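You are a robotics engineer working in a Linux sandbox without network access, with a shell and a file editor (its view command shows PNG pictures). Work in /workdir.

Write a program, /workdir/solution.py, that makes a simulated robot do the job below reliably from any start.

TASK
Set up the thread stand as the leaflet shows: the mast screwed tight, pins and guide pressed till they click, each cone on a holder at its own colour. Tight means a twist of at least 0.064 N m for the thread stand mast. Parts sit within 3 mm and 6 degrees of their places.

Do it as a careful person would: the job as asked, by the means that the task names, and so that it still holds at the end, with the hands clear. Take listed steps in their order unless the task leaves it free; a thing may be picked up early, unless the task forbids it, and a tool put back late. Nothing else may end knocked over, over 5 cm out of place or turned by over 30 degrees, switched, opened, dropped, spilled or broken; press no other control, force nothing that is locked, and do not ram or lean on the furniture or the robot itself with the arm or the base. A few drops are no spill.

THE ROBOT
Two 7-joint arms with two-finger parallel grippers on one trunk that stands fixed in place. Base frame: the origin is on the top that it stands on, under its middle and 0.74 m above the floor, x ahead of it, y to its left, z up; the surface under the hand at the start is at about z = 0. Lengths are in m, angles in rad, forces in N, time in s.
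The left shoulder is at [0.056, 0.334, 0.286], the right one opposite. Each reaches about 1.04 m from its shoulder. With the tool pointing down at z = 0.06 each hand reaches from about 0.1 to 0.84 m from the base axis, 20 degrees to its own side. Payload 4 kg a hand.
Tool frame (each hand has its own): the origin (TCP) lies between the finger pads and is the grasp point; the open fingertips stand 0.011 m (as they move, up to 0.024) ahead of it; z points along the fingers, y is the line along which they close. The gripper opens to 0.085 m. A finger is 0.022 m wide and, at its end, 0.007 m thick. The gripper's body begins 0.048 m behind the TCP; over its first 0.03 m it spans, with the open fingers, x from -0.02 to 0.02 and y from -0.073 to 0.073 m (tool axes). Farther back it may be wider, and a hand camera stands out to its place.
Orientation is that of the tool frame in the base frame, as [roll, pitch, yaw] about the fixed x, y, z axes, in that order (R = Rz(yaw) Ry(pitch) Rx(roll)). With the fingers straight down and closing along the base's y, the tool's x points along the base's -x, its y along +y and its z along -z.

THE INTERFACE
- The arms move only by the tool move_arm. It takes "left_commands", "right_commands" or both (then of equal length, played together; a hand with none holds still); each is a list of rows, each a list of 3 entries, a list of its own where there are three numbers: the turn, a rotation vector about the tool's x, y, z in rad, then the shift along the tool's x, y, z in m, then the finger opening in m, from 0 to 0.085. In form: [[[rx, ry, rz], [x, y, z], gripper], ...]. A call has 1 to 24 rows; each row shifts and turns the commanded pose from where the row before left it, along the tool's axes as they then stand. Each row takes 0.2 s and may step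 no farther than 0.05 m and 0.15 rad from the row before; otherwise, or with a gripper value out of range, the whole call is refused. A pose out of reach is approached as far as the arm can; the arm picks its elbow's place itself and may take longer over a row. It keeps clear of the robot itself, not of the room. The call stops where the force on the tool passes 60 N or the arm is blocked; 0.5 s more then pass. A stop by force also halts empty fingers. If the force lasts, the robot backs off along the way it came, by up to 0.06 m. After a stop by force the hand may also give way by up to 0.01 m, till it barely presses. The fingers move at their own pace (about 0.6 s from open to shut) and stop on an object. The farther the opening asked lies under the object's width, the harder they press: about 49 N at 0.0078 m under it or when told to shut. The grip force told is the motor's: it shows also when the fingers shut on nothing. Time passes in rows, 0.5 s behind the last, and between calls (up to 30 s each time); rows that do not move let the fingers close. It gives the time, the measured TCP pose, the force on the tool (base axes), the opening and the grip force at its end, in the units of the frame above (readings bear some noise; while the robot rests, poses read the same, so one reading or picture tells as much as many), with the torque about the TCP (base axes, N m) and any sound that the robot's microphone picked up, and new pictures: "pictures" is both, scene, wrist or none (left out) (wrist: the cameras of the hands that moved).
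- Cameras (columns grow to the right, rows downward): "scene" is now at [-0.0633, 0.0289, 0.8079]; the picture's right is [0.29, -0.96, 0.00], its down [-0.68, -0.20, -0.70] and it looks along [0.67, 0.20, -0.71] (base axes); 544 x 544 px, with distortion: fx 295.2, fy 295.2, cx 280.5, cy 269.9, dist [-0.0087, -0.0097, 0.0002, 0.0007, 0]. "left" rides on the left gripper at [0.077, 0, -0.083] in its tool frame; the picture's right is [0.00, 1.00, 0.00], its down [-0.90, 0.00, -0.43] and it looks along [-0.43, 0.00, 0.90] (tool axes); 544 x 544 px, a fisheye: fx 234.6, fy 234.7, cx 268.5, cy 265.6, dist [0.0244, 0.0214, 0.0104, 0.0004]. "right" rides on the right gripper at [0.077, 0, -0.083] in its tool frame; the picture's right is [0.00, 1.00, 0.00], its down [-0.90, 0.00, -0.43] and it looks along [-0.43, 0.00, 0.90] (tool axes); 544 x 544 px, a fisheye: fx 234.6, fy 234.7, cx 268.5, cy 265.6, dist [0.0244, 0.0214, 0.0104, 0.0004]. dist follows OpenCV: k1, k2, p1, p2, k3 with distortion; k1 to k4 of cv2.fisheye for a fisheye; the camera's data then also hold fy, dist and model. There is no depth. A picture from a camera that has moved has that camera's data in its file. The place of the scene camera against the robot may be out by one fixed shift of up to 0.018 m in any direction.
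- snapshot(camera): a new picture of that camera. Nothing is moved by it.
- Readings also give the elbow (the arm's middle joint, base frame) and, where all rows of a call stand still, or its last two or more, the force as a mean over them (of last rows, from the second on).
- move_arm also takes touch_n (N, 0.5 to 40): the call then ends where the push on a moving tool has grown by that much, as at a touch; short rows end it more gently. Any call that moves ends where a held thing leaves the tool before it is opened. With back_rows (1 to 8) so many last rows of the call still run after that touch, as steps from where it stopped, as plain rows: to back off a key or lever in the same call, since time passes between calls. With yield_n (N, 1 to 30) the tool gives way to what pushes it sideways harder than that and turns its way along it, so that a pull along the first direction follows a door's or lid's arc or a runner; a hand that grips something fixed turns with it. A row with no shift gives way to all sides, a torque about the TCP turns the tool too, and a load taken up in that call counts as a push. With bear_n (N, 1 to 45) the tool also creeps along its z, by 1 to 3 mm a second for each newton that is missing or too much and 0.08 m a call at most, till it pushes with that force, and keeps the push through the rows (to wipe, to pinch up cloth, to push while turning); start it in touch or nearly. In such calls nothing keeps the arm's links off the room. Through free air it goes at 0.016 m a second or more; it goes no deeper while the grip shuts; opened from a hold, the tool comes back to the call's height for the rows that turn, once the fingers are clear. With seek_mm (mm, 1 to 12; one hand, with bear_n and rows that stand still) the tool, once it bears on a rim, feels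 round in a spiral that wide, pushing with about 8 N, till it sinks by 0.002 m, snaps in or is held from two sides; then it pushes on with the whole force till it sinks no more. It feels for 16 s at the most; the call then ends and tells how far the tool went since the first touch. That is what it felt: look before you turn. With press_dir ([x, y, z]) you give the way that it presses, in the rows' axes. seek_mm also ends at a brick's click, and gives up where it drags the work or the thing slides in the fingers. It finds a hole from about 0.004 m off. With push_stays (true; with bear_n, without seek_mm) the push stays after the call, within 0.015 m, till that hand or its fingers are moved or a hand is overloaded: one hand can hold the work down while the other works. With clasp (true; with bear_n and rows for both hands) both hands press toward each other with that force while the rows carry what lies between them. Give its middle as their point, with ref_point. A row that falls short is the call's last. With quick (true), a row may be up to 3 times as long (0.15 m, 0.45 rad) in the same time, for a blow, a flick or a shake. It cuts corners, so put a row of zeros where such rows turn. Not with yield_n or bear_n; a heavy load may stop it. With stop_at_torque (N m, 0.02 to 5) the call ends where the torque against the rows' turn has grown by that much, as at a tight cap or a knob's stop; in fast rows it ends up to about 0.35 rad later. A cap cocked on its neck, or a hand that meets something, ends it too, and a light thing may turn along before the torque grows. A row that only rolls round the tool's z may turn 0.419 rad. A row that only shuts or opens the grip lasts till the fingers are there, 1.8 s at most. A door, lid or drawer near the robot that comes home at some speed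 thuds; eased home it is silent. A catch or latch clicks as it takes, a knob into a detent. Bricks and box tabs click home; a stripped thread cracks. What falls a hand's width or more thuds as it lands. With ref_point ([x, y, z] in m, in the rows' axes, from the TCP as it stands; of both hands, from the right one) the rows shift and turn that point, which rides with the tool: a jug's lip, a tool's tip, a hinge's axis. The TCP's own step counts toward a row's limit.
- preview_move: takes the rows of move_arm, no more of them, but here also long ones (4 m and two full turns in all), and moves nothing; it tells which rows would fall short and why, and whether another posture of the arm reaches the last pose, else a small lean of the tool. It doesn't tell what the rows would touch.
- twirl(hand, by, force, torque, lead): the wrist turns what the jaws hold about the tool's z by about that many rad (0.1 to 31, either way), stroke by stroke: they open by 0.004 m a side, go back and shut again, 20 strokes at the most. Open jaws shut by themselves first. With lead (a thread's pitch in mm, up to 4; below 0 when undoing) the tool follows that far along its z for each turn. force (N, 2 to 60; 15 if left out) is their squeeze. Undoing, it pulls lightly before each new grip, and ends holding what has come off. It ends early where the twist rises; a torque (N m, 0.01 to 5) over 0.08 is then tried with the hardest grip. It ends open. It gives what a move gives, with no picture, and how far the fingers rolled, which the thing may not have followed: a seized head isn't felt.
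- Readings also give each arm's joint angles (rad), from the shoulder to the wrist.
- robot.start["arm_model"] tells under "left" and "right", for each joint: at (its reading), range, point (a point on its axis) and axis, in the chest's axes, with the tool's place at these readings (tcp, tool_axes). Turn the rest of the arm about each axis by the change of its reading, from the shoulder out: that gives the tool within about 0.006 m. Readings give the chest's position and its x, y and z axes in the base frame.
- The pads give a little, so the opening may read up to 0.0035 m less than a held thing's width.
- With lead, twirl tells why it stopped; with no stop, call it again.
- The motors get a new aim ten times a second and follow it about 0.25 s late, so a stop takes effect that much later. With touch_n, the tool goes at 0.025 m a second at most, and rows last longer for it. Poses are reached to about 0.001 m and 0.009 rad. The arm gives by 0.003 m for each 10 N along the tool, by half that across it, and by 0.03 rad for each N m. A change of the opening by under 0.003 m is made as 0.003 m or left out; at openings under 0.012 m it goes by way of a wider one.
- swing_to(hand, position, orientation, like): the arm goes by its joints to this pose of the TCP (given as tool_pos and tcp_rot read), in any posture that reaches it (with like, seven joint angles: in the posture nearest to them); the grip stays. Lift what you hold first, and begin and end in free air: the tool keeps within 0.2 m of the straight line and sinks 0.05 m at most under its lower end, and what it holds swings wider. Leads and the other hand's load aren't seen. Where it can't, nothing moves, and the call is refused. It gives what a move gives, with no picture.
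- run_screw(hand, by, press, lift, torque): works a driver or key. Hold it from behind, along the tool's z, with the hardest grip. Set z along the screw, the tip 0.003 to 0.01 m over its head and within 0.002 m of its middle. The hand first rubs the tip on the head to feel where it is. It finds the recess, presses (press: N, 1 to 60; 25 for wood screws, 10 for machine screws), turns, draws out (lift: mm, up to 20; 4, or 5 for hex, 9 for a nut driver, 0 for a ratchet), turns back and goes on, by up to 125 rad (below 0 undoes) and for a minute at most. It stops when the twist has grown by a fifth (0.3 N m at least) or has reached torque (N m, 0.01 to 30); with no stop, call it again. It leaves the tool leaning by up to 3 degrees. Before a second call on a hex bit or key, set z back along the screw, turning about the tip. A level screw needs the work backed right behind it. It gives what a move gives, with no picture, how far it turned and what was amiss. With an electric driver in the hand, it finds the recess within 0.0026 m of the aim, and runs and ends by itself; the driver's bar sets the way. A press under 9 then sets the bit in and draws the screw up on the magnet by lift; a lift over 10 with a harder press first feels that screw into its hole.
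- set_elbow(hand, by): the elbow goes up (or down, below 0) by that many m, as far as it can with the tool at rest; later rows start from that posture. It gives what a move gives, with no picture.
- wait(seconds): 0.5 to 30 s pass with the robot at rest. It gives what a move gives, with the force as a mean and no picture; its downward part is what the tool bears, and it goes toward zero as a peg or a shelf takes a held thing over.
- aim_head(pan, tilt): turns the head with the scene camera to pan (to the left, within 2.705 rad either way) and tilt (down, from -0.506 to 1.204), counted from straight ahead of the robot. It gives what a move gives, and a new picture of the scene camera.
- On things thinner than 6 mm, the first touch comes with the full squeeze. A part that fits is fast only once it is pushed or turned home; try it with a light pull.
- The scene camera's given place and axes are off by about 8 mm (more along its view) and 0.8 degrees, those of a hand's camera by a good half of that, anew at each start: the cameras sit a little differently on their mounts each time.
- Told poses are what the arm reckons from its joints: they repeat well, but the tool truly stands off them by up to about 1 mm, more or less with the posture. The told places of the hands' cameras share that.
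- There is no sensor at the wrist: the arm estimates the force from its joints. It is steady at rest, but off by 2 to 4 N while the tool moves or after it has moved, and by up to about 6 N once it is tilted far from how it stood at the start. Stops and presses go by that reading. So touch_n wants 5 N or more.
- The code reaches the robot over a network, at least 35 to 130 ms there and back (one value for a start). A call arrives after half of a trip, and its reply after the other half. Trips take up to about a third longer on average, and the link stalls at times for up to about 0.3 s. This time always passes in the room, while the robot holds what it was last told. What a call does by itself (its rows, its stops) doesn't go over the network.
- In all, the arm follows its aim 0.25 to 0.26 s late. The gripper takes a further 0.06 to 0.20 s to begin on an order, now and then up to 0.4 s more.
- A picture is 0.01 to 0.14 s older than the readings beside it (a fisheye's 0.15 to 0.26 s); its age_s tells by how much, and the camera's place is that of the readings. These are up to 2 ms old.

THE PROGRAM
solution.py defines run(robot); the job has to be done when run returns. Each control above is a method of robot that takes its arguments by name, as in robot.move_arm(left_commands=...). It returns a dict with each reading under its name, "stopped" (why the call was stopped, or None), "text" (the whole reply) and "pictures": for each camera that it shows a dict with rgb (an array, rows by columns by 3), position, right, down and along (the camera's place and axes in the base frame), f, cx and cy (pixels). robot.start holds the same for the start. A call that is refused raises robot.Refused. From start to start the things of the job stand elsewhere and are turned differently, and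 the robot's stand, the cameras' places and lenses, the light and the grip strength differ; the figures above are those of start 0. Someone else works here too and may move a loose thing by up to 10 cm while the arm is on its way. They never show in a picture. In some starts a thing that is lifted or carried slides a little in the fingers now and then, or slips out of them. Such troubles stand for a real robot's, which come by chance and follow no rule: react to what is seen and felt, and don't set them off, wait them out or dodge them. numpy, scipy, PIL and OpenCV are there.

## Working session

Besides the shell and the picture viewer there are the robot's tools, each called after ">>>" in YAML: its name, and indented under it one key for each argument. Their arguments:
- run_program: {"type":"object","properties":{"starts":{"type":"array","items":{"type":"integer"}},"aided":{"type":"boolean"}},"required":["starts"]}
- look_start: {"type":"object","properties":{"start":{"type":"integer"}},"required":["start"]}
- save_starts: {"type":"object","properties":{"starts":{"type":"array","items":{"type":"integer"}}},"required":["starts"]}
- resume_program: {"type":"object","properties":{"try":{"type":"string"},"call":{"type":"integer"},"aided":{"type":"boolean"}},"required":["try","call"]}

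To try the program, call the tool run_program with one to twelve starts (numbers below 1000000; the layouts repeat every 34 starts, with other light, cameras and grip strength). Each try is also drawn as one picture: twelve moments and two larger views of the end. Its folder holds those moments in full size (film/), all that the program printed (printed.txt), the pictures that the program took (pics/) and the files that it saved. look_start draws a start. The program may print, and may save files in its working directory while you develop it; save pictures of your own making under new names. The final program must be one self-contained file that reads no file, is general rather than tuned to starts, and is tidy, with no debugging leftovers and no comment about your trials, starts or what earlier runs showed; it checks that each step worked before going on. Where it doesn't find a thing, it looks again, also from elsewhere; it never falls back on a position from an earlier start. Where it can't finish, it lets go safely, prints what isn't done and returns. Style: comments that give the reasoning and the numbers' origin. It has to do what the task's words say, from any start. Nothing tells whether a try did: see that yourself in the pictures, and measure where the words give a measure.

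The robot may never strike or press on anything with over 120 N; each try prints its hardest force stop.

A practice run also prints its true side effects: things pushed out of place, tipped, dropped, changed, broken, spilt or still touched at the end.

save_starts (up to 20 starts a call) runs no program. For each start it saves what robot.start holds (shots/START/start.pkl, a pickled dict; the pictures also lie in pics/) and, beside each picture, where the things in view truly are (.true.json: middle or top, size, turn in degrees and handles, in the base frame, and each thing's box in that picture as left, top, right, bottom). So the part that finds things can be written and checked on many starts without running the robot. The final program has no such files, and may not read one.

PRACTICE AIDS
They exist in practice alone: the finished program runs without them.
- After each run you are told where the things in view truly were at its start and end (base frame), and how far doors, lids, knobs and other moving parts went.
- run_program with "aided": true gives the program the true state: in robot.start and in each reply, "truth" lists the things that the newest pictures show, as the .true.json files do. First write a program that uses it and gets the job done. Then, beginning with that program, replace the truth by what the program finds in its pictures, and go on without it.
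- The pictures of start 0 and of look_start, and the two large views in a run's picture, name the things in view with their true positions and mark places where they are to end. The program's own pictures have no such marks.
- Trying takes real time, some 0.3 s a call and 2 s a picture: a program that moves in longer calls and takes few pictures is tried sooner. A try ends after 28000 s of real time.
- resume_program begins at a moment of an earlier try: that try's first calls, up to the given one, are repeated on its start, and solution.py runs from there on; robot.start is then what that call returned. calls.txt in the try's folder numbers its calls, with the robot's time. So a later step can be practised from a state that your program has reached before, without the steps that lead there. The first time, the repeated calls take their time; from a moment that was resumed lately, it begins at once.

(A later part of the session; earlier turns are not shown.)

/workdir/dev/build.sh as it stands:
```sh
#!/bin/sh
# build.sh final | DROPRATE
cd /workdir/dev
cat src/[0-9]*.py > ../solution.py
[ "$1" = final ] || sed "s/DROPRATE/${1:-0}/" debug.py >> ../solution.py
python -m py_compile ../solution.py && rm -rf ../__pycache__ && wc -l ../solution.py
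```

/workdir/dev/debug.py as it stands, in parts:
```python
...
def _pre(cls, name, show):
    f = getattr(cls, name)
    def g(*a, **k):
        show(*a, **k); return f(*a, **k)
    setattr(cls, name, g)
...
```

```bash
cd /workdir/dev && sed -n 300,600p src/50_job.py; cat debug.py; cat lg.sh
```

```text
        self.hint, views = part.middle, []
        for at_the_part in (False, True):
            views.append(arm.look())
            if not at_the_part:
                self.follow_foot(views[0])
                self.follow_others(views[0], but=part)
            seen = self.locate(part, views)
            if seen is None or length(seen.middle - part.middle) > 0.008 or angle_between(seen.axis, part.axis) > 0.2:
                table.loose.remove(part)
                table.loose += [seen] if seen else []
                self.add_found(part.kind, views[-1:], part.middle, 0.16)
                raise Trouble(f"the {part.kind.name} is not where it was")
            pose = above_floor(table, placing(part.held_in(pose), seen, pose.R), grip.width)
            table.loose[table.loose.index(part)] = part = seen
            if not at_the_part:
                arm.settle(backed_off(pose), 0.0015)
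                arm.feel_to(pose)
            arm.settle(pose, 0.0006)
        if part.kind is PIN and part.lies:
            arm.lower(0.004)
            arm.ease()
            arm.nudge(0.001)
        arm.grip(0.0)
        table.loose.remove(part)
        if abs(arm.width - grip.width) > 0.005:
            arm.grip(grip.opening)
            raise Trouble(f"the fingers did not close on the {part.kind.name} as they should")
        held = part.held_in(arm.pose)
        axis = unit(held.axis * [1, 0, 1])   # the fingers centre and square it
        arm.held = Part(part.kind, held.middle * [1, 0, 1] - axis * part.kind.height / 2, axis)
        arm.move(arm.pose.shifted(LIFT * UP), step=0.008)
        return arm

    def follow_load(self, arm, view):
        """A held pin is a dark mirror and can't be made out; its length is felt instead."""
        if arm.held.kind is not PIN:
            found = track(arm.load, view)
            if found.support < 0.35:
                raise Trouble(f"the {arm.held.kind.name} is not in the fingers as it should be")
            arm.held = found.part.held_in(arm.pose)

    def carry(self, arm, places):
        """Take the load to over one of the places. Returns that place."""
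        for _, pose, place in itertools.islice(self.ways_to_put(arm, arm.held, places), 6):
            if self.travel(arm, pose.shifted(UP * (place.depth + HOVER))):
                return place
        raise Trouble(f"there is no way to carry the {arm.held.kind.name} there")

    def put_down(self, arm, places):
        """Put the load down on the board, to be taken anew."""
        place = self.carry(arm, places)
        with suppress(Trouble):
            self.follow_load(arm, arm.look())
        target = posed(arm.held.kind, place.middle, place.tilt, arm.load.axis)
        arm.hop(placing(arm.held, target, arm.pose.R).shifted(HOVER * UP))
        arm.lower(HOVER + 0.012)
        arm.ease()
        arm.let_go()
        self.hint = place.middle
        if round(np.degrees(place.tilt)) in (0, target.kind.lying):   # else it topples, and is looked for
            self.table.loose.append(target)
        arm.rise(0.06)

    # -- putting together ------------------------------------------------------------------------
    def aim(self, arm, step):
        """Measure the load and its seat in one view, so that the camera's errors cancel. Returns the tool
        pose that seats the load, or None if the hand is not nearly over that pose."""
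        view = arm.look()
        self.follow_load(arm, view)
        seen = self.follow_foot(view, [arm.load])
        seat = self.table.seat(*step)
        if step[0] is GUIDE:   # the mast's own knob tells best where its tip is
            mast, *others = self.table.stand
            found = fit([mast], [view], (0.002, 0.002, FIXED), 0.01, [*others, arm.load], pivot=mast.at(0.15))
            if found.share > 0.5:
                seat, seen = replace(seat, base=at_height(found.part.at(0.16), seat.base[2])), True
        if not seen:
            raise Trouble("the stand is not where it was")
        goal = placing(arm.held, seat, arm.pose.R)
        shift, angle = apart(arm.pose, Pose(at_height(goal.p, arm.pose.p[2]), goal.R))
        return goal if shift < 0.012 and angle < 0.1 else None

    def feel_length(self, arm, goal):
        """Touch the flat top of the boss with the pin, beside the hole: that tells how far the pin stands
        out of the fingers. Returns the goal put right by that."""
        spec = HANDLING[PIN]
        beside = 0.0078 * unit(at_height(goal.R[:, 1], 0))
        beside *= np.sign(beside @ (goal.p - self.table.foot.centre))   # away from the mast
        arm.hop(Pose(at_height(goal.p + beside, arm.pose.p[2]), goal.R))
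        arm.lower(arm.load.base[2] - spec.entry + 0.008)
        slid = arm.load.base[2] - spec.entry
        if slid < -0.005:
            raise Trouble("the pin is not in the fingers as it should be")
        arm.held = arm.load.moved(-slid * UP).held_in(arm.pose)
        return goal.shifted(slid * UP)

    def feel_in(self, arm, goal):
        """Lower the load till it is on or in its mate. Where it lands on the rim, try next to there."""
        spec = HANDLING[arm.held.kind]
        over = spec.entry - spec.seat + 0.003
        sideways = unit(at_height(goal.R[:, 1], 0))
        spacing = 0.003 if over > 0.05 else 0.0015   # holders and cones have wide mouths
        rim = spec.entry
        for x, y in FEELING:
            arm.hop(goal.shifted(spacing * (x * np.cross(sideways, UP) + y * sideways) + (over + rim - spec.entry) * UP))
            landed = arm.lower(arm.load.base[2] - spec.seat + 0.008)
            height = arm.load.base[2]
            if not landed or height < spec.seat - 0.004:
                break
            if arm.clicked or height < spec.caught + rim - spec.entry:
                if height > spec.seat + 0.008:   # a bore that is a little askew binds on the pin
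                    arm.lower(height - spec.seat + 0.004, force=16)
                return
            rim = max(rim, height)   # higher than expected if the load has slid down since the last look
            arm.ease()
        raise Trouble(f"the {arm.held.kind.name} would not go on")

    def put_on(self, arm, steps):
        """Put the load on the handiest of its places."""
        kind, spec = arm.held.kind, HANDLING[arm.held.kind]
        depth = spec.entry - spec.seat
        for _ in range(3):
            places = [self.place_for(step) for step in steps]
            step = steps[places.index(self.carry(arm, places))]
            goal = self.aim(arm, step)
            if goal and kind is PIN:
                goal = self.feel_length(arm, goal)
            elif goal:
                arm.hop(goal.shifted((depth + 0.004) * UP))
                goal = self.aim(arm, step)
            if goal:
                break
        else:
            raise Trouble(f"the {kind.name} could not be lined up")
        self.feel_in(arm, goal)
        if kind in (PIN, GUIDE):   # a pin begins to slide through the fingers at about 30 N
            arm.press(24 if kind is PIN else HARDEST, arm.pose.p[2] - depth)
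        arm.ease()
        arm.let_go()
        self.table.done.append(step)
        self.slack = step if kind is MAST or kind in (PIN, GUIDE) and not arm.clicked else None
        arm.rise(max(goal.p[2] + max(depth, 0.028) + HOVER - arm.pose.p[2], 0))
        if not self.slack and not arm.clicked:
            view = arm.look()
            self.follow_foot(view)
            if not self.is_seated(step, [view]):
                self.take_back(step)

    def take_back(self, step):
        """The step's part is not on its seat after all."""
        self.table.done.remove(step)
        self.slack, self.hint = None, self.table.seat(*step).middle
        raise Trouble(f"the {called(step)} is not on its seat")

    def look_at_stand(self, arm, point):
        """Look at the stand from where the hand is. Returns the view, and the point as it has moved with the foot."""
        view, before = arm.look(), self.table.foot.centre
        self.follow_foot(view)
        if length(self.table.foot.centre - before) > 0.008:
            raise Trouble("the stand is not where it was")
        return view, point + self.table.foot.centre - before

    def press_home(self, step):
        """Press on the top of a pin or the guide with the shut fingers till it clicks."""
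        kind = step[0]
        on_top = self.table.seat(*step).at(kind.height + fingertip(0))
        arm = self.reach_over(on_top + 0.03 * UP, 0.0)
        _, on_top = self.look_at_stand(arm, on_top)
        arm.hop(Pose(on_top + 0.016 * UP, arm.pose.R))
        felt = arm.lower(0.02)
        if felt:
            arm.press(HARDEST, on_top[2] - 0.005)
        home = felt and (arm.clicked or arm.pose.p[2] < on_top[2] + 0.002)
        arm.rise(0.03)
        if not felt:
            self.take_back(step)
        if not home:
            raise Trouble(f"the {called(step)} did not click")

    def screw_tight(self, step):
        """Take the knob from straight above and turn it till the twist rises: four turns of 1.25 mm."""
        opening, on_knob = 0.022 + WIDE_GAP, at_height(self.table.foot.centre, 0.172)
        arm = self.reach_over(on_knob + 0.055 * UP, opening)
        view, on_knob = self.look_at_stand(arm, on_knob)
        mast = self.table.seat(*step).moved(0.003 * UP)
        if fit([mast], [view], (0.001, 0.001, 0.003), 0.03, pivot=mast.base).share < 0.4:
            self.take_back(step)
        grip = Pose(on_knob, arm.pose.R)
        arm.settle(grip.shifted(0.055 * UP), 0.001)
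        arm.feel_to(grip)
        arm.settle(grip)
        stops = 0
        for _ in range(5):   # a second stop right after the first shows that it was no passing stiffness
            stops += "twist" in str(arm.note(self.robot.twirl(hand=arm.side, by=31, force=15, torque=TWIST, lead=1.25)))
            if stops == 2:
                break
        arm.grip(opening)
        arm.rise(0.055)
        view, _ = self.look_at_stand(arm, on_knob)
        if stops < 2 or not self.is_seated(step, [view]):
            raise Trouble("the mast did not screw down")

    def next_part(self):
        """Deal with one part of the leaflet's present step: the most awkward one, while all places are free."""
        table = self.table
        present = next(steps for steps in STEPS if self.open_steps()[0] in steps)
        for kind in [kind for kind, _ in present if self.missing(kind)]:
            return self.find(kind)
        choices = []
        for part in [p for p in table.loose if any(p.kind is kind for kind, _ in present)]:
            steps = self.open_steps(part.kind)
            ways = self.ways_to_take(part, [self.place_for(step) for step in steps])
            best = next(ways, NO_WAY)
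            choices.append((best[0], part, steps, itertools.chain([best], ways)))
        cost, part, steps, ways = max(choices, key=lambda c: c[0] if c[0] < 6 else -1)
        if cost < 6:
            return self.put_on(self.take(part, ways), steps)
        # No grip suits both where it is and where it goes: stand it on the board, or else turn it there.
        # If it is hemmed in, set a neighbour aside first.
        gaps = {p: length((p.middle - part.middle)[:2]) for p in table.loose if p is part or p.kind is not PIN}
        for shifted in sorted((p for p in gaps if gaps[p] < 0.12), key=gaps.get):
            for tilt in rad(HANDLING[shifted.kind].put_down):
                places = self.free_places(shifted.kind, tilt, but=part if shifted is part else None)
                ways = self.ways_to_take(shifted, places)
                if (best := next(ways, NO_WAY))[0] < 11:
                    return self.put_down(self.take(shifted, itertools.chain([best], ways)), places)
        table.loose.remove(part)   # it may have been something else
        table.given_up.append(part)
        raise Trouble(f"the {part.kind.name} is out of reach")

    def come_free(self):
        """After trouble: draw back, and put down what is held."""
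        for arm in self.arms:
            if not arm.parked:
                with suppress(Trouble):
                    arm.rise(np.clip(0.2 - arm.pose.p[2], 0.02, 0.08 if arm.held else 0.06))
            for tilt in rad(HANDLING[arm.held.kind].put_down if arm.held else ()):
                if arm.held:
                    with suppress(Trouble):
                        self.put_down(arm, self.free_places(arm.held.kind, tilt))
            if arm.held:
                with suppress(Trouble):
                    arm.lower(arm.load.middle[2])
                    arm.let_go()
                    arm.rise(0.06)

    def work(self):
        troubles, most_done = 0, 0
        while self.open_steps() or self.slack:
            try:
                if not self.workers:
                    self.get_ready()
                elif self.slack:
                    (self.screw_tight if self.slack[0] is MAST else self.press_home)(self.slack)
                    self.slack = None
                else:
                    self.next_part()
            except (Trouble, self.robot.Refused) as trouble:
                print(f"{trouble}; trying again")
                if isinstance(trouble, Dropped):
                    self.note_drop(trouble.part)
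                self.come_free()
            troubles += 1
            if len(self.table.done) > most_done and not self.slack:
                troubles, most_done = 0, len(self.table.done)
            if troubles > MOST_TROUBLES:
                raise Trouble("too many goes at one step")


def run(robot):
    job = Job(robot)
    try:
        job.work()
    except (Trouble, robot.Refused) as trouble:
        print(f"giving up: {trouble}")
        job.come_free()
    for arm in job.arms:
        job.park(arm)
    undone = [called(step) for step in job.open_steps()] + ([f"fastening the {called(job.slack)}"] if job.slack else [])
    print("not done: " + ", ".join(undone) if undone else "the thread stand is set up")


# ---- development logging ----
import pickle as _pk, time as _tm, traceback as _tb
_LOG = open('log.txt', 'w'); _PICS = []; _S = {'t': 0, 'truth': None, 'job': None, 't0': _tm.time()}
np.set_printoptions(precision=4, suppress=True, linewidth=200)
def _log(*a): print('%6.1f' % _S['t'], *a, file=_LOG, flush=True)
_print = print
def print(*a, **k):
    _print(*a, **k)
    if 'file' not in k: _log('##', *a)
def _mm(v): return np.round(np.asarray(v) * 1000, 1).tolist()
def _ps(p): return None if p is None else (p.kind.name, p.base, p.axis)
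def _wrap(cls, name, show):
    f = getattr(cls, name) if cls else globals()[name]
    def g(*a, **k):
        r = f(*a, **k); show(r, *a, **k); return r
    setattr(cls, name, g) if cls else globals().__setitem__(name, g)
def _pre(cls, name, show):
    f = getattr(cls, name)
    def g(*a, **k):
        show(*a, **k); return f(*a, **k)
    setattr(cls, name, g)
class _Robot:
    def __init__(s, r): s.r = r; s.start = r.start; s.Refused = r.Refused; s.n = 0
    def __getattr__(s, name):
        def call(**k):
            dropped = False
            if name == 'move_arm' and _S['job']:
                for arm in _S['job'].arms:
                    rows = k.get(arm.side + '_commands')
                    if rows and arm.held and _S.get('fuse') is not None and not _S.get('safe'):
                        if _S['fuse'] < len(rows):
                            n = _S['fuse']; _S['fuse'] = None; dropped = True; w = arm.width + 0.006
                            k = {arm.side + '_commands': rows[:min(n, 20)] + [[*rows[n][:2], w], [[0, 0, 0], [0, 0, 0], w], [[0, 0, 0], [0, 0, 0], w], [[0, 0, 0], [0, 0, 0], 0.0]]}
                        else: _S['fuse'] -= len(rows)
            if _tm.time() - _S['t0'] > _LIMIT: raise SystemExit('practice time is up')
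            r = getattr(s.r, name)(**k)
            if dropped: r = dict(r, stopped='(test) the held thing left the tool')
            s.n += 1; _S['t'] = r.get('time_s', _S['t']); _S['n'] = s.n
            if r.get('heard') or (r.get('stopped') and 'touch_n' not in k) or name == 'twirl' or (r.get('stopped') and 'as much as was asked' not in r['stopped']):
                _log('  call', s.n, name, r.get('stopped'), r.get('heard'), r.get('fingers rolled', ''))
            if name == 'preview_move' and 'every row is in reach' not in r['text']: _log('  preview', r['text'][:200])
            if name == 'snapshot':
                job = _S['job']; p = dict(r['pictures'][k['camera']]); p.update(hand=k['camera'], t=_S['t'], call=s.n, truth=r.get('truth'))
                for arm in job.arms:
                    if arm.side == k['camera']:
                        p.update(tool=(arm.pose.p, arm.pose.R), opening=arm.width, held=_ps(arm.held), mount=arm.eye.mount.copy(), gain=arm.eye.gain.copy(),
                                 foot=(job.table.foot.centre, job.table.foot.yaw), loose=[_ps(x) for x in job.table.loose], collars=[_ps(x) for x in job.table.collars], done=[(d[0].name, d[1]) for d in job.table.done], board=job.table.board and (job.table.board.centre, job.table.board.along, job.table.board.toward_leaflet))
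                _PICS.append(p); _truth(job, r.get('truth') or [])
            return r
        return call
_LAST = {}
def _truth(job, T):
    key = lambda k: {'pin': 'spool pin', 'holder': 'cone holder'}.get(k.name, k.name.replace(' ', ' thread '))
    for arm in job.arms:
        if arm.held:
            c = [t for t in T if t['name'].endswith(key(arm.held.kind))]
            if c:
                t = min(c, key=lambda t: length(t['centre'] - arm.load.middle))
                _log('  TRUE load off', _mm((t['centre'] - arm.load.middle) @ arm.pose.R), 'tilt %d/%.0f' % (t['tilt'], np.degrees(arm.load.tilt)))
    for t in T:
        old = _LAST.setdefault(t['name'], [])
        if old and min(length(np.array(t['centre']) - o) for o in old) > 0.003 and (len(old) >= 3 or t['name'] not in ('spool pin', 'cone holder')):
            if not any(a.held and t['name'].endswith(key(a.held.kind)) for a in job.arms): _log('  TRUE new place', t['name'], t['centre'], 'tilt', t['tilt'], 'yaw', t['yaw'])
        if not old or min(length(np.array(t['centre']) - o) for o in old) > 0.003: old.append(np.array(t['centre']))
def _pstr(p): return None if p is None else '%s %s tilt %.1f' % (p.kind.name, _mm(p.middle), np.degrees(p.tilt))
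_pre(Job, 'work', lambda s: _S.__setitem__('job', s))
_wrap(None, 'calibrate', lambda r, f, v: _log('calibrated', _mm(v[0].eye.mount), 'share %.2f' % r[1], _mm(r[0].centre)))
_wrap(None, 'search', lambda r, kind, *a, **k: _log('search', kind.name, *['| %s' % _pstr(f) for f in r]))
_pre(Job, 'take', lambda s, part, ways: _log('TAKE', _pstr(part), 'call', _S['n'], 'pic', len(_PICS), 'real %.0f' % (_tm.time() - _S['t0'])))
_wrap(Job, 'take', lambda arm, s, part, ways: _log('  took', arm.side, 'width', arm.width, 'slant %.0f' % np.degrees(slant(arm.pose)), 'held', _mm(arm.held.base), np.round(arm.held.axis, 3)))
_wrap(Job, 'locate', lambda r, s, part, views: _log('  locate', None if r is None else (_mm(r.middle - part.middle), round(float(np.degrees(r.tilt)), 1)), 'fit', _S['fit']))
_wrap(None, 'fit', lambda r, *a, **k: _S.__setitem__('fit', '%.2f/%.2f/%d' % (r.share, r.support, r.count)))
_f0 = Job.follow_load
def _fl(s, arm, view):
    h = arm.held; e = fit([arm.load], [view], FIXED, FIXED, reaches=(1.5,)); _f0(s, arm, view); e2 = fit([arm.load], [view], FIXED, FIXED, reaches=(1.5,))
    _log('  load pic', len(_PICS) - 1, 'moved', _mm(arm.held.base - h.base), '%.1f deg' % np.degrees(angle_between(h.axis, arm.held.axis)), 'support %.2f -> %.2f/%d' % (e.support, e2.support, e2.count))
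Job.follow_load = _fl
_f1 = Job.follow_foot
def _ff(s, view, *a):
    f = s.table.foot; r = _f1(s, view, *a); _log('  foot', r, _mm(s.table.foot.centre - f.centre)[:2], _S['fit']); return r
Job.follow_foot = _ff
_wrap(Arm, 'lower', lambda r, s, by, force=7: _log('  lower', force, r, 'at', _mm(s.load.base if s.held else s.pose.p), 'push %.1f' % s.push, 'click', s.clicked))
_wrap(Arm, 'press', lambda r, s, *a: _log('  press', '%.1f' % r, 'at', _mm(s.load.base if s.held else s.pose.p), 'click', s.clicked))
_wrap(Job, 'is_seated', lambda r, s, step, *a: _log('  seated', called(step), r, _S['fit'], 'pic', len(_PICS) - 1))
_wrap(Job, 'travel', lambda r, s, arm, goal: None if r else _log('  NO TRAVEL', arm.side, _mm(goal.p)))
_pre(Job, 'put_down', lambda s, arm, places: _log('  PUT DOWN tilt', places[0].tilt))
_pre(Job, 'find', lambda s, kind: _log('FIND', kind.name, 'hint', None if s.hint is None else _mm(s.hint), 'call', _S['n'], 'pic', len(_PICS)))
_pre(Job, 'press_home', lambda s, step: _log('PRESS HOME', called(step), 'call', _S['n']))
_DROP, _LIMIT, _RNG = DROPRATE, 5400, np.random.default_rng()
def _arm_fuse(*a): _S['safe'] = False; _S['fuse'] = int(_RNG.integers(3, 26)) if _RNG.random() < _DROP else None
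_pre(Job, 'take', _arm_fuse)
_pre(Job, 'feel_in', lambda *a: _S.__setitem__('safe', True))
_pre(Job, 'feel_length', lambda *a: _S.__setitem__('safe', True))
_pre(Job, 'put_down', lambda *a: _S.__setitem__('safe', True))
_pre(Arm, 'follow', lambda s, r: s.held and _log('  route top %.3f rows %d' % (r.across.p[:, 2].max(), len(r.across))))
_wrap(Arm, 'grip', lambda r, s, o: o == 0 and _log('  shut', s.width))
_run = run
def run(robot):
    try:
        _run(_Robot(robot))
    except Exception:
        _log(_tb.format_exc()); raise
    finally:
        _log('END real %.0f' % (_tm.time() - _S['t0'])); _pk.dump(_PICS, open('pics.pkl', 'wb'))
#!/bin/sh
# lg.sh RUN from to : compact log
awk -v a=$2 -v b=$3 '$1>=a && $1<=b' /workdir/runs/$1/log.txt | grep -v "foot True\|search [a-z ]*$\|foot False.*/0$\|stands.*False\|None snap\|seated.*False" | sed 's/  */ /g; s/; trying again//; s/the commanded pose is now the measured one//' | cut -c1-${4:-140}
```

```bash
cd /workdir/dev && python - <<'E'
s=open('debug.py').read()
a=s.index("            dropped = False\n"); b=s.index("            if _tm.time() - _S['t0'] > _LIMIT")
s=s[:a]+s[b:]
s=s.replace("            if dropped: r = dict(r, stopped='(test) the held thing left the tool')\n","")
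a=s.index("_DROP, _LIMIT, _RNG"); b=s.index("_pre(Arm, 'follow'")
s=s[:a]+"_LIMIT = 9000\n"+s[b:]
open('debug.py','w').write(s)
open('build.sh','w').write('''#!/bin/sh
# build.sh final | log
cd /workdir/dev
cat src/[0-9]*.py > ../solution.py
[ "$1" = final ] || cat debug.py >> ../solution.py
python -m py_compile ../solution.py && rm -rf ../__pycache__ && wc -l ../solution.py
''')
E
./build.sh log; grep -n "fuse\|DROP" ../solution.py
```

```text
1975 ../solution.py
1862:            except (Trouble, self.robot.Refused) as trouble:
1878:    except (Trouble, robot.Refused) as trouble:
1909:    def __init__(s, r): s.r = r; s.start = r.start; s.Refused = r.Refused; s.n = 0
```

>>> run_program:
  starts: [13,16,17,18,19,22,23,24,26,27,28,30]
  aided: true

```text
start 13: the program ran to its end; ended at 944 s after 589 calls; force stops 0; side effects: none; picture: runs/023_start13/film.png
truly, at the start (base frame, m): thread stand foot middle [0.513, -0.032, 0.023], turned 133.0 degrees; cone holder middle [0.533, 0.132, 0.027], turned 133.0 degrees; red thread cone middle [0.435, 0.121, 0.048], turned 133.0 degrees; cone holder middle [0.487, 0.206, 0.027], turned 124.0 degrees; yellow thread cone middle [0.302, 0.158, 0.048], turned 163.0 degrees; cone holder middle [0.369, 0.219, 0.027], turned -136.0 degrees; blue thread cone middle [0.34, 0.063, 0.048], turned 74.0 degrees; thread stand mast middle [0.789, -0.135, 0.089], turned 133.0 degrees; spool pin middle [0.676, -0.015, 0.052], turned 133.0 degrees; spool pin middle [0.713, -0.054, 0.052], turned 133.0 degrees; spool pin middle [0.749, -0.092, 0.052], turned 133.0 degrees; thread guide middle [0.609, -0.18, 0.018], turned -60.0 degrees; thread stand leaflet middle [0.295, -0.275, 0.133], turned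 125.0 degrees; thread stand project board middle [0.513, -0.032, 0.013], turned 133.0 degrees
truly, at the end (base frame, m): thread stand foot middle [0.514, -0.032, 0.023], turned 133.0 degrees; cone holder middle [0.526, -0.082, 0.049], turned 175.0 degrees; red thread cone middle [0.525, -0.082, 0.074], turned 115.0 degrees; cone holder middle [0.464, -0.016, 0.049], turned -3.0 degrees; yellow thread cone middle [0.551, 0.003, 0.074], turned -35.0 degrees; cone holder middle [0.551, 0.004, 0.049], turned -19.0 degrees; blue thread cone middle [0.465, -0.017, 0.074], turned -64.0 degrees; thread stand mast middle [0.514, -0.032, 0.105], turned 98.0 degrees; spool pin middle [0.551, 0.004, 0.063], turned 6.0 degrees; spool pin middle [0.525, -0.082, 0.063], turned 152.0 degrees; spool pin middle [0.464, -0.016, 0.063], turned 19.0 degrees; thread guide middle [0.514, -0.032, 0.184], turned 102.0 degrees; thread stand leaflet middle [0.295, -0.275, 0.133], turned 125.0 degrees
truly, parts that move: blue gift box right front ear turns from 90 (shut) to 0 (open) degrees: -0 at the start, -0 to -0 on the way, -0 at the end
the fingers did not close on the holder as they should; trying again
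the thread stand is set up

start 16: the program ran to its end; ended at 945 s after 608 calls; force stops 0; side effects: none; picture: runs/023_start16/film.png
truly, at the start (base frame, m): thread stand foot middle [0.523, -0.042, 0.023], turned 135.0 degrees; cone holder middle [0.585, 0.14, 0.025], turned -176.0 degrees; red thread cone middle [0.459, 0.086, 0.048], turned 9.0 degrees; cone holder middle [0.504, 0.192, 0.027], turned 90.0 degrees; yellow thread cone middle [0.354, 0.194, 0.048], turned -179.0 degrees; cone holder middle [0.412, 0.267, 0.027], turned -123.0 degrees; blue thread cone middle [0.333, 0.087, 0.048], turned 14.0 degrees; thread stand mast middle [0.803, -0.138, 0.089], turned 135.0 degrees; spool pin middle [0.686, -0.021, 0.052], turned 135.0 degrees; spool pin middle [0.723, -0.059, 0.052], turned 135.0 degrees; spool pin middle [0.761, -0.096, 0.052], turned 135.0 degrees; thread guide middle [0.67, -0.158, 0.018], turned 83.0 degrees; thread stand leaflet middle [0.295, -0.231, 0.133], turned 136.0 degrees; thread stand project board middle [0.523, -0.042, 0.013], turned 135.0 degrees
truly, at the end (base frame, m): thread stand foot middle [0.523, -0.042, 0.023], turned 135.0 degrees; cone holder middle [0.473, -0.029, 0.049], turned 81.0 degrees; red thread cone middle [0.537, -0.092, 0.074], turned -7.0 degrees; cone holder middle [0.537, -0.093, 0.049], turned 84.0 degrees; yellow thread cone middle [0.56, -0.007, 0.074], turned -124.0 degrees; cone holder middle [0.56, -0.006, 0.049], turned -89.0 degrees; blue thread cone middle [0.473, -0.03, 0.074], turned -124.0 degrees; thread stand mast middle [0.523, -0.042, 0.105], turned 96.0 degrees; spool pin middle [0.56, -0.006, 0.063], turned 8.0 degrees; spool pin middle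 [0.537, -0.093, 0.063], turned 154.0 degrees; spool pin middle [0.473, -0.029, 0.063], turned 81.0 degrees; thread guide middle [0.523, -0.042, 0.184], turned -117.0 degrees
truly, parts that move: blue gift box right front ear turns from 90 (shut) to 0 (open) degrees: -0 at the start, -0 to -0 on the way, -0 at the end
the thread stand is set up

start 17: the program ran to its end; ended at 1008 s after 613 calls; force stops 0; side effects: none; picture: runs/023_start17/film.png
truly, at the start (base frame, m): thread stand foot middle [0.506, -0.107, 0.023], turned 32.0 degrees; cone holder middle [0.608, 0.083, 0.027], turned 31.0 degrees; red thread cone middle [0.487, 0.105, 0.048], turned -61.0 degrees; cone holder middle [0.462, 0.195, 0.027], turned -135.0 degrees; yellow thread cone middle [0.383, 0.161, 0.048], turned 135.0 degrees; cone holder middle [0.393, 0.253, 0.025], turned -62.0 degrees; blue thread cone middle [0.341, 0.09, 0.048], turned -69.0 degrees; thread stand mast middle [0.806, -0.146, 0.089], turned 135.0 degrees; spool pin middle [0.726, -0.066, 0.052], turned 135.0 degrees; spool pin middle [0.764, -0.104, 0.052], turned 135.0 degrees; thread guide middle [0.695, -0.179, 0.018], turned 135.0 degrees; thread stand leaflet middle [0.312, -0.278, 0.133], turned 128.0 degrees; thread stand project board middle [0.526, -0.05, 0.013], turned 135.0 degrees
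truly, at the end (base frame, m): thread stand foot middle [0.505, -0.107, 0.023], turned 30.0 degrees; cone holder middle [0.531, -0.152, 0.049], turned -168.0 degrees; red thread cone middle [0.454, -0.108, 0.074], turned -115.0 degrees; cone holder middle [0.453, -0.107, 0.049], turned 123.0 degrees; yellow thread cone middle [0.531, -0.152, 0.074], turned -160.0 degrees; cone holder middle [0.531, -0.062, 0.049], turned 20.0 degrees; blue thread cone middle [0.532, -0.063, 0.074], turned 117.0 degrees; thread stand mast middle [0.505, -0.107, 0.105], turned 164.0 degrees; spool pin middle [0.531, -0.152, 0.063], turned -98.0 degrees; spool pin middle [0.453, -0.108, 0.063], turned 33.0 degrees; spool pin middle [0.531, -0.062, 0.063], turned 46.0 degrees; thread guide middle [0.505, -0.107, 0.184], turned -63.0 degrees; thread stand leaflet middle [0.312, -0.278, 0.133], turned 128.0 degrees
truly, parts that move: blue gift box right front ear turns from 90 (shut) to 0 (open) degrees: -0 at the start, -0 to -0 on the way, -0 at the end
the thread stand is set up

start 18: the program ran to its end; ended at 906 s after 594 calls; force stops 0; side effects: none; picture: runs/023_start18/film.png
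truly, at the start (base frame, m): thread stand foot middle [0.506, -0.018, 0.023], turned 128.0 degrees; cone holder middle [0.592, 0.134, 0.025], turned -11.0 degrees; red thread cone middle [0.419, 0.147, 0.048], turned 39.0 degrees; cone holder middle [0.484, 0.195, 0.027], turned -81.0 degrees; yellow thread cone middle [0.361, 0.197, 0.048], turned -87.0 degrees; cone holder middle [0.392, 0.269, 0.027], turned 135.0 degrees; blue thread cone middle [0.318, 0.12, 0.048], turned 135.0 degrees; thread stand mast middle [0.767, -0.103, 0.089], turned 135.0 degrees; spool pin middle [0.651, 0.014, 0.052], turned 135.0 degrees; spool pin middle [0.688, -0.023, 0.052], turned 135.0 degrees; spool pin middle [0.725, -0.061, 0.052], turned 135.0 degrees; thread guide middle [0.656, -0.136, 0.018], turned 135.0 degrees; thread stand leaflet middle [0.257, -0.212, 0.133], turned 141.0 degrees; thread stand project board middle [0.488, -0.007, 0.013], turned 135.0 degrees
truly, at the end (base frame, m): thread stand foot middle [0.506, -0.017, 0.023], turned 128.0 degrees; red thread cone middle [0.513, -0.069, 0.074], turned 22.0 degrees; cone holder middle [0.513, -0.069, 0.049], turned -97.0 degrees; yellow thread cone middle [0.547, 0.015, 0.074], turned -20.0 degrees; cone holder middle [0.458, 0.001, 0.049], turned -63.0 degrees; blue thread cone middle [0.458, 0.0, 0.074], turned -3.0 degrees; thread stand mast middle [0.506, -0.017, 0.105], turned 94.0 degrees; spool pin middle [0.547, 0.015, 0.063], turned -111.0 degrees; spool pin middle [0.457, 0.001, 0.063], turned 9.0 degrees; thread guide middle [0.506, -0.017, 0.184], turned -63.0 degrees
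truly, parts that move: blue gift box right front ear turns from 90 (shut) to 0 (open) degrees: -0 at the start, -0 to -0 on the way, -0 at the end
the thread stand is set up

start 19: the program ran to its end; ended at 959 s after 602 calls; force stops 0; side effects: none; picture: runs/023_start19/film.png
truly, at the start (base frame, m): thread stand foot middle [0.472, -0.048, 0.023], turned -45.0 degrees; cone holder middle [0.581, 0.128, 0.027], turned 13.0 degrees; red thread cone middle [0.405, 0.144, 0.048], turned 135.0 degrees; cone holder middle [0.537, 0.197, 0.024], turned -164.0 degrees; yellow thread cone middle [0.342, 0.224, 0.048], turned 0.0 degrees; cone holder middle [0.367, 0.309, 0.025], turned 55.0 degrees; blue thread cone middle [0.318, 0.12, 0.048], turned 135.0 degrees; thread stand mast middle [0.767, -0.103, 0.089], turned 135.0 degrees; spool pin middle [0.651, 0.014, 0.052], turned 135.0 degrees; spool pin middle [0.688, -0.023, 0.052], turned 135.0 degrees; spool pin middle [0.725, -0.061, 0.052], turned 135.0 degrees; thread guide middle [0.669, -0.16, 0.018], turned 43.0 degrees; thread stand leaflet middle [0.268, -0.253, 0.133], turned 128.0 degrees; thread stand project board middle [0.488, -0.007, 0.013], turned 135.0 degrees
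truly, at the end (base frame, m): thread stand foot middle [0.473, -0.048, 0.023], turned -45.0 degrees; cone holder middle [0.436, -0.084, 0.049], turned -141.0 degrees; red thread cone middle [0.458, 0.002, 0.074], turned -63.0 degrees; cone holder middle [0.459, 0.002, 0.049], turned 36.0 degrees; yellow thread cone middle [0.436, -0.083, 0.074], turned -111.0 degrees; cone holder middle [0.522, -0.062, 0.049], turned 136.0 degrees; blue thread cone middle [0.522, -0.063, 0.074], turned 141.0 degrees; thread stand mast middle [0.473, -0.048, 0.105], turned 105.0 degrees; spool pin middle [0.436, -0.084, 0.063], turned -155.0 degrees; spool pin middle [0.459, 0.002, 0.063], turned 92.0 degrees; thread guide middle [0.473, -0.048, 0.184], turned -154.0 degrees
truly, parts that move: blue gift box right front ear turns from 90 (shut) to 0 (open) degrees: -0 at the start, -0 to -0 on the way, -0 at the end; blue gift box right side turns from 90 (shut) to 0 (open) degrees: -0 at the start, -0 to -0 on the way, -0 at the end
the holder at yellow is not on its seat; trying again
the thread stand is set up

start 22: the program ran to its end; ended at 1138 s after 705 calls; force stops 0; side effects: none; picture: runs/023_start22/film.png
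truly, at the start (base frame, m): thread stand foot middle [0.502, -0.077, 0.023], turned -27.0 degrees; cone holder middle [0.585, 0.085, 0.027], turned -16.0 degrees; red thread cone middle [0.437, 0.112, 0.048], turned 137.0 degrees; cone holder middle [0.465, 0.176, 0.027], turned 37.0 degrees; yellow thread cone middle [0.346, 0.192, 0.048], turned -38.0 degrees; cone holder middle [0.426, 0.247, 0.027], turned -25.0 degrees; blue thread cone middle [0.322, 0.084, 0.048], turned 110.0 degrees; thread stand mast middle [0.806, -0.122, 0.089], turned 137.0 degrees; spool pin middle [0.686, -0.009, 0.052], turned 137.0 degrees; spool pin middle [0.763, -0.082, 0.052], turned 137.0 degrees; thread guide middle [0.696, -0.159, 0.018], turned 137.0 degrees; thread stand leaflet middle [0.315, -0.263, 0.133], turned 134.0 degrees; thread stand project board middle [0.524, -0.036, 0.013], turned 137.0 degrees
truly, at the end (base frame, m): thread stand foot middle [0.502, -0.076, 0.023], turned -27.0 degrees; cone holder middle [0.554, -0.074, 0.049], turned 129.0 degrees; red thread cone middle [0.475, -0.033, 0.074], turned 23.0 degrees; cone holder middle [0.475, -0.033, 0.049], turned -64.0 degrees; yellow thread cone middle [0.478, -0.122, 0.074], turned -174.0 degrees; cone holder middle [0.478, -0.122, 0.049], turned 132.0 degrees; blue thread cone middle [0.554, -0.075, 0.074], turned -122.0 degrees; thread stand mast middle [0.502, -0.076, 0.105], turned 168.0 degrees; spool pin middle [0.478, -0.123, 0.063], turned -158.0 degrees; spool pin middle [0.474, -0.033, 0.063], turned 47.0 degrees; spool pin middle [0.554, -0.074, 0.063], turned -59.0 degrees; thread guide middle [0.502, -0.076, 0.184], turned -50.0 degrees
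truly, parts that move: blue gift box right front ear turns from 90 (shut) to 0 (open) degrees: -0 at the start, -0 to -0 on the way, -0 at the end
the holder slipped out of the fingers; trying again
the fingers did not close on the holder as they should; trying again
the blue cone slipped out of the fingers; trying again
the thread stand is set up

start 23: the program ran to its end; ended at 950 s after 612 calls; force stops 0; side effects: none; picture: runs/023_start23/film.png
truly, at the start (base frame, m): thread stand foot middle [0.527, -0.113, 0.023], turned 137.0 degrees; cone holder middle [0.561, 0.093, 0.025], turned 60.0 degrees; red thread cone middle [0.432, -0.014, 0.048], turned 44.0 degrees; cone holder middle [0.453, 0.077, 0.027], turned 150.0 degrees; yellow thread cone middle [0.329, 0.084, 0.048], turned 164.0 degrees; cone holder middle [0.427, 0.179, 0.027], turned 105.0 degrees; blue thread cone middle [0.341, -0.01, 0.048], turned 36.0 degrees; thread stand mast middle [0.809, -0.199, 0.089], turned 137.0 degrees; spool pin middle [0.689, -0.086, 0.052], turned 137.0 degrees; spool pin middle [0.727, -0.122, 0.052], turned 137.0 degrees; spool pin middle [0.766, -0.159, 0.052], turned 137.0 degrees; thread guide middle [0.68, -0.218, 0.018], turned -31.0 degrees; thread stand leaflet middle [0.288, -0.315, 0.133], turned 135.0 degrees; thread stand project board middle [0.527, -0.113, 0.013], turned 137.0 degrees
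truly, at the end (base frame, m): thread stand foot middle [0.527, -0.112, 0.023], turned 137.0 degrees; cone holder middle [0.477, -0.1, 0.049], turned -47.0 degrees; red thread cone middle [0.543, -0.161, 0.074], turned 87.0 degrees; cone holder middle [0.563, -0.075, 0.049], turned -179.0 degrees; yellow thread cone middle [0.563, -0.075, 0.074], turned -33.0 degrees; cone holder middle [0.543, -0.162, 0.049], turned -152.0 degrees; blue thread cone middle [0.477, -0.1, 0.074], turned -42.0 degrees; thread stand mast middle [0.527, -0.112, 0.105], turned -132.0 degrees; spool pin middle [0.563, -0.075, 0.063], turned -13.0 degrees; spool pin middle [0.542, -0.162, 0.063], turned -158.0 degrees; spool pin middle [0.477, -0.1, 0.064], turned 95.0 degrees; thread guide middle [0.527, -0.112, 0.184], turned 131.0 degrees; thread stand leaflet middle [0.288, -0.315, 0.133], turned 135.0 degrees
truly, parts that move: blue gift box right front ear turns from 90 (shut) to 0 (open) degrees: -0 at the start, -0 to -0 on the way, -0 at the end
the thread stand is set up

start 24: the program ran to its end; ended at 981 s after 619 calls; force stops 0; side effects: none; picture: runs/023_start24/film.png
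truly, at the start (base frame, m): thread stand foot middle [0.53, -0.098, 0.023], turned -30.0 degrees; cone holder middle [0.589, 0.123, 0.027], turned -8.0 degrees; red thread cone middle [0.452, 0.1, 0.048], turned 134.0 degrees; cone holder middle [0.513, 0.183, 0.027], turned 29.0 degrees; yellow thread cone middle [0.344, 0.181, 0.048], turned -93.0 degrees; cone holder middle [0.417, 0.242, 0.027], turned 59.0 degrees; blue thread cone middle [0.35, 0.078, 0.048], turned -144.0 degrees; thread stand mast middle [0.81, -0.152, 0.089], turned 134.0 degrees; spool pin middle [0.695, -0.034, 0.052], turned 134.0 degrees; spool pin middle [0.732, -0.072, 0.052], turned 134.0 degrees; spool pin middle [0.769, -0.11, 0.052], turned 134.0 degrees; thread guide middle [0.698, -0.184, 0.018], turned 134.0 degrees; thread stand leaflet middle [0.299, -0.243, 0.133], turned 136.0 degrees; thread stand project board middle [0.532, -0.052, 0.013], turned 134.0 degrees
truly, at the end (base frame, m): thread stand foot middle [0.53, -0.097, 0.023], turned -32.0 degrees; cone holder middle [0.582, -0.098, 0.049], turned 129.0 degrees; red thread cone middle [0.506, -0.05, 0.074], turned -51.0 degrees; cone holder middle [0.506, -0.051, 0.049], turned -96.0 degrees; yellow thread cone middle [0.502, -0.14, 0.074], turned -159.0 degrees; cone holder middle [0.502, -0.141, 0.049], turned 64.0 degrees; blue thread cone middle [0.582, -0.098, 0.074], turned -89.0 degrees; thread stand mast middle [0.53, -0.097, 0.105], turned 167.0 degrees; spool pin middle [0.502, -0.141, 0.063], turned -159.0 degrees; spool pin middle [0.505, -0.051, 0.063], turned -27.0 degrees; spool pin middle [0.582, -0.098, 0.063], turned -67.0 degrees; thread guide middle [0.53, -0.097, 0.184], turned -52.0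 degrees
truly, parts that move: blue gift box right front ear turns from 90 (shut) to 0 (open) degrees: -0 at the start, -0 to -0 on the way, -0 at the end
the thread stand is set up

start 26: the program ran to its end; ended at 969 s after 640 calls; force stops 0; side effects: none; picture: runs/023_start26/film.png
truly, at the start (base frame, m): thread stand foot middle [0.462, -0.061, 0.023], turned -134.0 degrees; cone holder middle [0.564, 0.107, 0.027], turned -75.0 degrees; red thread cone middle [0.427, 0.114, 0.048], turned -8.0 degrees; cone holder middle [0.5, 0.209, 0.027], turned -81.0 degrees; yellow thread cone middle [0.378, 0.22, 0.048], turned -122.0 degrees; cone holder middle [0.428, 0.297, 0.024], turned 48.0 degrees; blue thread cone middle [0.36, 0.072, 0.048], turned 20.0 degrees; thread stand mast middle [0.809, -0.124, 0.089], turned 137.0 degrees; spool pin middle [0.688, -0.012, 0.052], turned 137.0 degrees; spool pin middle [0.727, -0.048, 0.052], turned 137.0 degrees; spool pin middle [0.766, -0.084, 0.052], turned 137.0 degrees; thread guide middle [0.714, -0.193, 0.018], turned -15.0 degrees; thread stand leaflet middle [0.297, -0.252, 0.133], turned 129.0 degrees; thread stand project board middle [0.526, -0.039, 0.013], turned 137.0 degrees
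truly, at the end (base frame, m): thread stand foot middle [0.463, -0.06, 0.023], turned -135.0 degrees; cone holder middle [0.45, -0.111, 0.049], turned 111.0 degrees; red thread cone middle [0.512, -0.048, 0.074], turned 129.0 degrees; cone holder middle [0.426, -0.024, 0.049], turned 129.0 degrees; yellow thread cone middle [0.426, -0.024, 0.074], turned 17.0 degrees; cone holder middle [0.513, -0.047, 0.049], turned -143.0 degrees; blue thread cone middle [0.449, -0.112, 0.074], turned -23.0 degrees; thread stand mast middle [0.463, -0.06, 0.105], turned -180.0 degrees; spool pin middle [0.513, -0.047, 0.064], turned -61.0 degrees; spool pin middle [0.449, -0.111, 0.063], turned -86.0 degrees; thread guide middle [0.463, -0.06, 0.184], turned -176.0 degrees
truly, parts that move: blue gift box right front ear turns from 90 (shut) to 0 (open) degrees: -0 at the start, -0 to -0 on the way, -0 at the end; blue gift box right side turns from 90 (shut) to 0 (open) degrees: -0 at the start, -0 to -0 on the way, -0 at the end
the red cone is not where it was; trying again
the thread stand is set up

start 27: the program ran to its end; ended at 1008 s after 615 calls; force stops 0; side effects: none; picture: runs/023_start27/film.png
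truly, at the start (base frame, m): thread stand foot middle [0.549, -0.071, 0.023], turned 48.0 degrees; cone holder middle [0.625, 0.102, 0.025], turned -52.0 degrees; red thread cone middle [0.478, 0.068, 0.048], turned 159.0 degrees; cone holder middle [0.462, 0.176, 0.027], turned -50.0 degrees; yellow thread cone middle [0.372, 0.143, 0.048], turned -103.0 degrees; cone holder middle [0.427, 0.233, 0.027], turned 135.0 degrees; blue thread cone middle [0.344, 0.05, 0.048], turned -164.0 degrees; thread stand mast middle [0.803, -0.138, 0.089], turned 135.0 degrees; spool pin middle [0.686, -0.021, 0.052], turned 135.0 degrees; spool pin middle [0.723, -0.059, 0.052], turned 135.0 degrees; spool pin middle [0.761, -0.096, 0.052], turned 135.0 degrees; thread guide middle [0.716, -0.198, 0.018], turned -94.0 degrees; thread stand leaflet middle [0.313, -0.293, 0.133], turned 126.0 degrees; thread stand project board middle [0.523, -0.042, 0.013], turned 135.0 degrees
truly, at the end (base frame, m): thread stand foot middle [0.548, -0.071, 0.023], turned 47.0 degrees; cone holder middle [0.561, -0.02, 0.049], turned 119.0 degrees; red thread cone middle [0.498, -0.086, 0.074], turned 58.0 degrees; cone holder middle [0.586, -0.107, 0.049], turned -80.0 degrees; yellow thread cone middle [0.586, -0.107, 0.074], turned -85.0 degrees; cone holder middle [0.499, -0.086, 0.049], turned 80.0 degrees; blue thread cone middle [0.561, -0.019, 0.074], turned 34.0 degrees; thread stand mast middle [0.548, -0.071, 0.105], turned 101.0 degrees; spool pin middle [0.586, -0.107, 0.063], turned -159.0 degrees; spool pin middle [0.498, -0.086, 0.063], turned 57.0 degrees; spool pin middle [0.56, -0.02, 0.063], turned 71.0 degrees; thread guide middle [0.548, -0.071, 0.184], turned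 -159.0 degrees; thread stand leaflet middle [0.313, -0.293, 0.133], turned 126.0 degrees
truly, parts that move: blue gift box right front ear turns from 90 (shut) to 0 (open) degrees: -0 at the start, -0 to -0 on the way, -0 at the end; blue gift box right side turns from 90 (shut) to 0 (open) degrees: -0 at the start, -0 to -0 on the way, -0 at the end
the thread stand is set up

start 28: the program ran to its end; ended at 941 s after 603 calls; force stops 0; side effects: none; picture: runs/023_start28/film.png
truly, at the start (base frame, m): thread stand foot middle [0.525, -0.081, 0.023], turned 23.0 degrees; cone holder middle [0.546, 0.116, 0.027], turned 137.0 degrees; red thread cone middle [0.448, 0.099, 0.048], turned 137.0 degrees; cone holder middle [0.488, 0.17, 0.027], turned 137.0 degrees; yellow thread cone middle [0.394, 0.146, 0.048], turned 13.0 degrees; cone holder middle [0.416, 0.253, 0.027], turned -36.0 degrees; blue thread cone middle [0.355, 0.036, 0.048], turned 104.0 degrees; thread stand mast middle [0.82, -0.133, 0.089], turned 137.0 degrees; spool pin middle [0.699, -0.021, 0.052], turned 137.0 degrees; spool pin middle [0.737, -0.057, 0.052], turned 137.0 degrees; spool pin middle [0.776, -0.093, 0.052], turned 137.0 degrees; thread guide middle [0.743, -0.171, 0.018], turned -134.0 degrees; thread stand leaflet middle [0.287, -0.247, 0.133], turned 131.0 degrees; thread stand project board middle [0.537, -0.048, 0.013], turned 137.0 degrees
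truly, at the end (base frame, m): thread stand foot middle [0.525, -0.08, 0.023], turned 23.0 degrees; cone holder middle [0.545, -0.128, 0.049], turned -133.0 degrees; red thread cone middle [0.474, -0.073, 0.074], turned 11.0 degrees; cone holder middle [0.556, -0.039, 0.049], turned 35.0 degrees; yellow thread cone middle [0.545, -0.127, 0.074], turned 67.0 degrees; cone holder middle [0.474, -0.073, 0.049], turned -102.0 degrees; blue thread cone middle [0.557, -0.039, 0.074], turned -81.0 degrees; thread stand mast middle [0.525, -0.08, 0.105], turned -142.0 degrees; spool pin middle [0.545, -0.128, 0.063], turned 178.0 degrees; spool pin middle [0.473, -0.073, 0.063], turned 93.0 degrees; spool pin middle [0.556, -0.039, 0.063], turned 58.0 degrees; thread guide middle [0.525, -0.08, 0.184], turned 171.0 degrees
truly, parts that move: blue gift box right front ear turns from 90 (shut) to 0 (open) degrees: -0 at the start, -0 to -0 on the way, -0 at the end
the thread stand is set up

start 30: the program ran to its end; ended at 1005 s after 619 calls; force stops 0; side effects: none; picture: runs/023_start30/film.png
truly, at the start (base frame, m): thread stand foot middle [0.488, -0.053, 0.023], turned 131.0 degrees; cone holder middle [0.575, 0.111, 0.027], turned -22.0 degrees; red thread cone middle [0.434, 0.111, 0.048], turned 136.0 degrees; cone holder middle [0.478, 0.217, 0.027], turned -47.0 degrees; yellow thread cone middle [0.373, 0.17, 0.048], turned 136.0 degrees; cone holder middle [0.453, 0.277, 0.024], turned -25.0 degrees; blue thread cone middle [0.327, 0.084, 0.048], turned -136.0 degrees; thread stand mast middle [0.8, -0.129, 0.089], turned 136.0 degrees; spool pin middle [0.681, -0.014, 0.052], turned 136.0 degrees; spool pin middle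 [0.72, -0.051, 0.052], turned 136.0 degrees; spool pin middle [0.758, -0.088, 0.052], turned 136.0 degrees; thread guide middle [0.663, -0.159, 0.018], turned -20.0 degrees; thread stand leaflet middle [0.337, -0.269, 0.133], turned 135.0 degrees; thread stand project board middle [0.519, -0.038, 0.013], turned 136.0 degrees
truly, at the end (base frame, m): thread stand foot middle [0.488, -0.053, 0.023], turned 130.0 degrees; cone holder middle [0.497, -0.104, 0.049], turned -172.0 degrees; red thread cone middle [0.497, -0.104, 0.074], turned 117.0 degrees; yellow thread cone middle [0.528, -0.02, 0.074], turned -122.0 degrees; cone holder middle [0.439, -0.036, 0.049], turned -149.0 degrees; blue thread cone middle [0.439, -0.037, 0.074], turned 87.0 degrees; thread stand mast middle [0.488, -0.053, 0.105], turned 108.0 degrees; spool pin middle [0.527, -0.02, 0.063], turned 10.0 degrees; spool pin middle [0.439, -0.036, 0.063], turned 82.0 degrees; thread guide middle [0.488, -0.053, 0.184], turned 144.0 degrees; thread stand leaflet middle [0.337, -0.269, 0.133], turned 135.0 degrees
truly, parts that move: blue gift box right front ear turns from 90 (shut) to 0 (open) degrees: -0 at the start, -0 to -0 on the way, -0 at the end
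the mast slipped out of the fingers; trying again
the thread stand is set up
```

```bash
cd /workdir/dev; for r in 13 19 22 30 26; do echo "== $r"; grep -n "##" ../runs/023_start$r/log.txt; done; grep -h "END" ../runs/023_*/log.txt | tr '\n' ' '; echo; grep -h "press" ../runs/023_*/log.txt | sed 's/  */ /g' | awk '{print $3, $7, $9}' | tr '\n' ';'
```

```text
== 13
101: 573.1 ## the fingers did not close on the holder as they should; trying again
209: 943.7 ## the thread stand is set up
== 19
129: 692.6 ## the holder at yellow is not on its seat; trying again
207: 959.0 ## the thread stand is set up
== 22
84: 574.2 ## the holder slipped out of the fingers; trying again
115: 681.2 ## the fingers did not close on the holder as they should; trying again
162: 862.1 ## the blue cone slipped out of the fingers; trying again
236:1138.1 ## the thread stand is set up
== 30
17: 162.1 ## the mast slipped out of the fingers; trying again
207:1005.0 ## the thread stand is set up
== 26
168: 831.4 ## the red cone is not where it was; trying again
202: 968.7 ## the thread stand is set up
 943.7 END real 1384  945.1 END real 1334 1007.8 END real 1500  906.4 END real 1377  959.0 END real 1353 1138.1 END real 1668  950.2 END real 1363  981.5 END real 1440  968.7 END real 1408 1008.2 END real 1400  940.9 END real 1409 1005.0 END real 1515 
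10.9 20.5] True;9.1 20.3] True;9.0 20.9] True;23.8 175.6] True;9.2 20.4] True;6.6 20.4] True;8.5 20.3] True;43.6 173.4] True;7.2 21.0] True;10.7 20.6] True;9.6 21.1] True;47.6 173.8] True;9.1 20.3] True;9.5 20.3] True;12.2 20.5] True;35.2 173.3] True;13.8 20.2] True;9.0 20.1] True;10.1 20.3] True;33.6 175.6] True;9.7 20.2] True;8.1 20.7] True;9.7 20.5] True;46.8 172.5] True;8.1 21.5] True;10.1 20.2] True;8.0 21.2] True;28.9 173.6] True;9.1 21.2] True;10.8 20.1] True;8.4 21.2] True;27.9 175.6] True;9.2 20.3] True;10.6 21.7] True;8.1 20.6] True;45.8 172.3] True;9.0 20.1] True;9.4 20.7] True;12.3 20.0] True;28.6 174.3] True;12.2 20.3] True;9.6 20.3] True;11.3 20.5] True;31.4 172.8] True;9.6 20.4] True;9.1 20.2] True;7.9 20.5] True;38.4 173.3] True;
```

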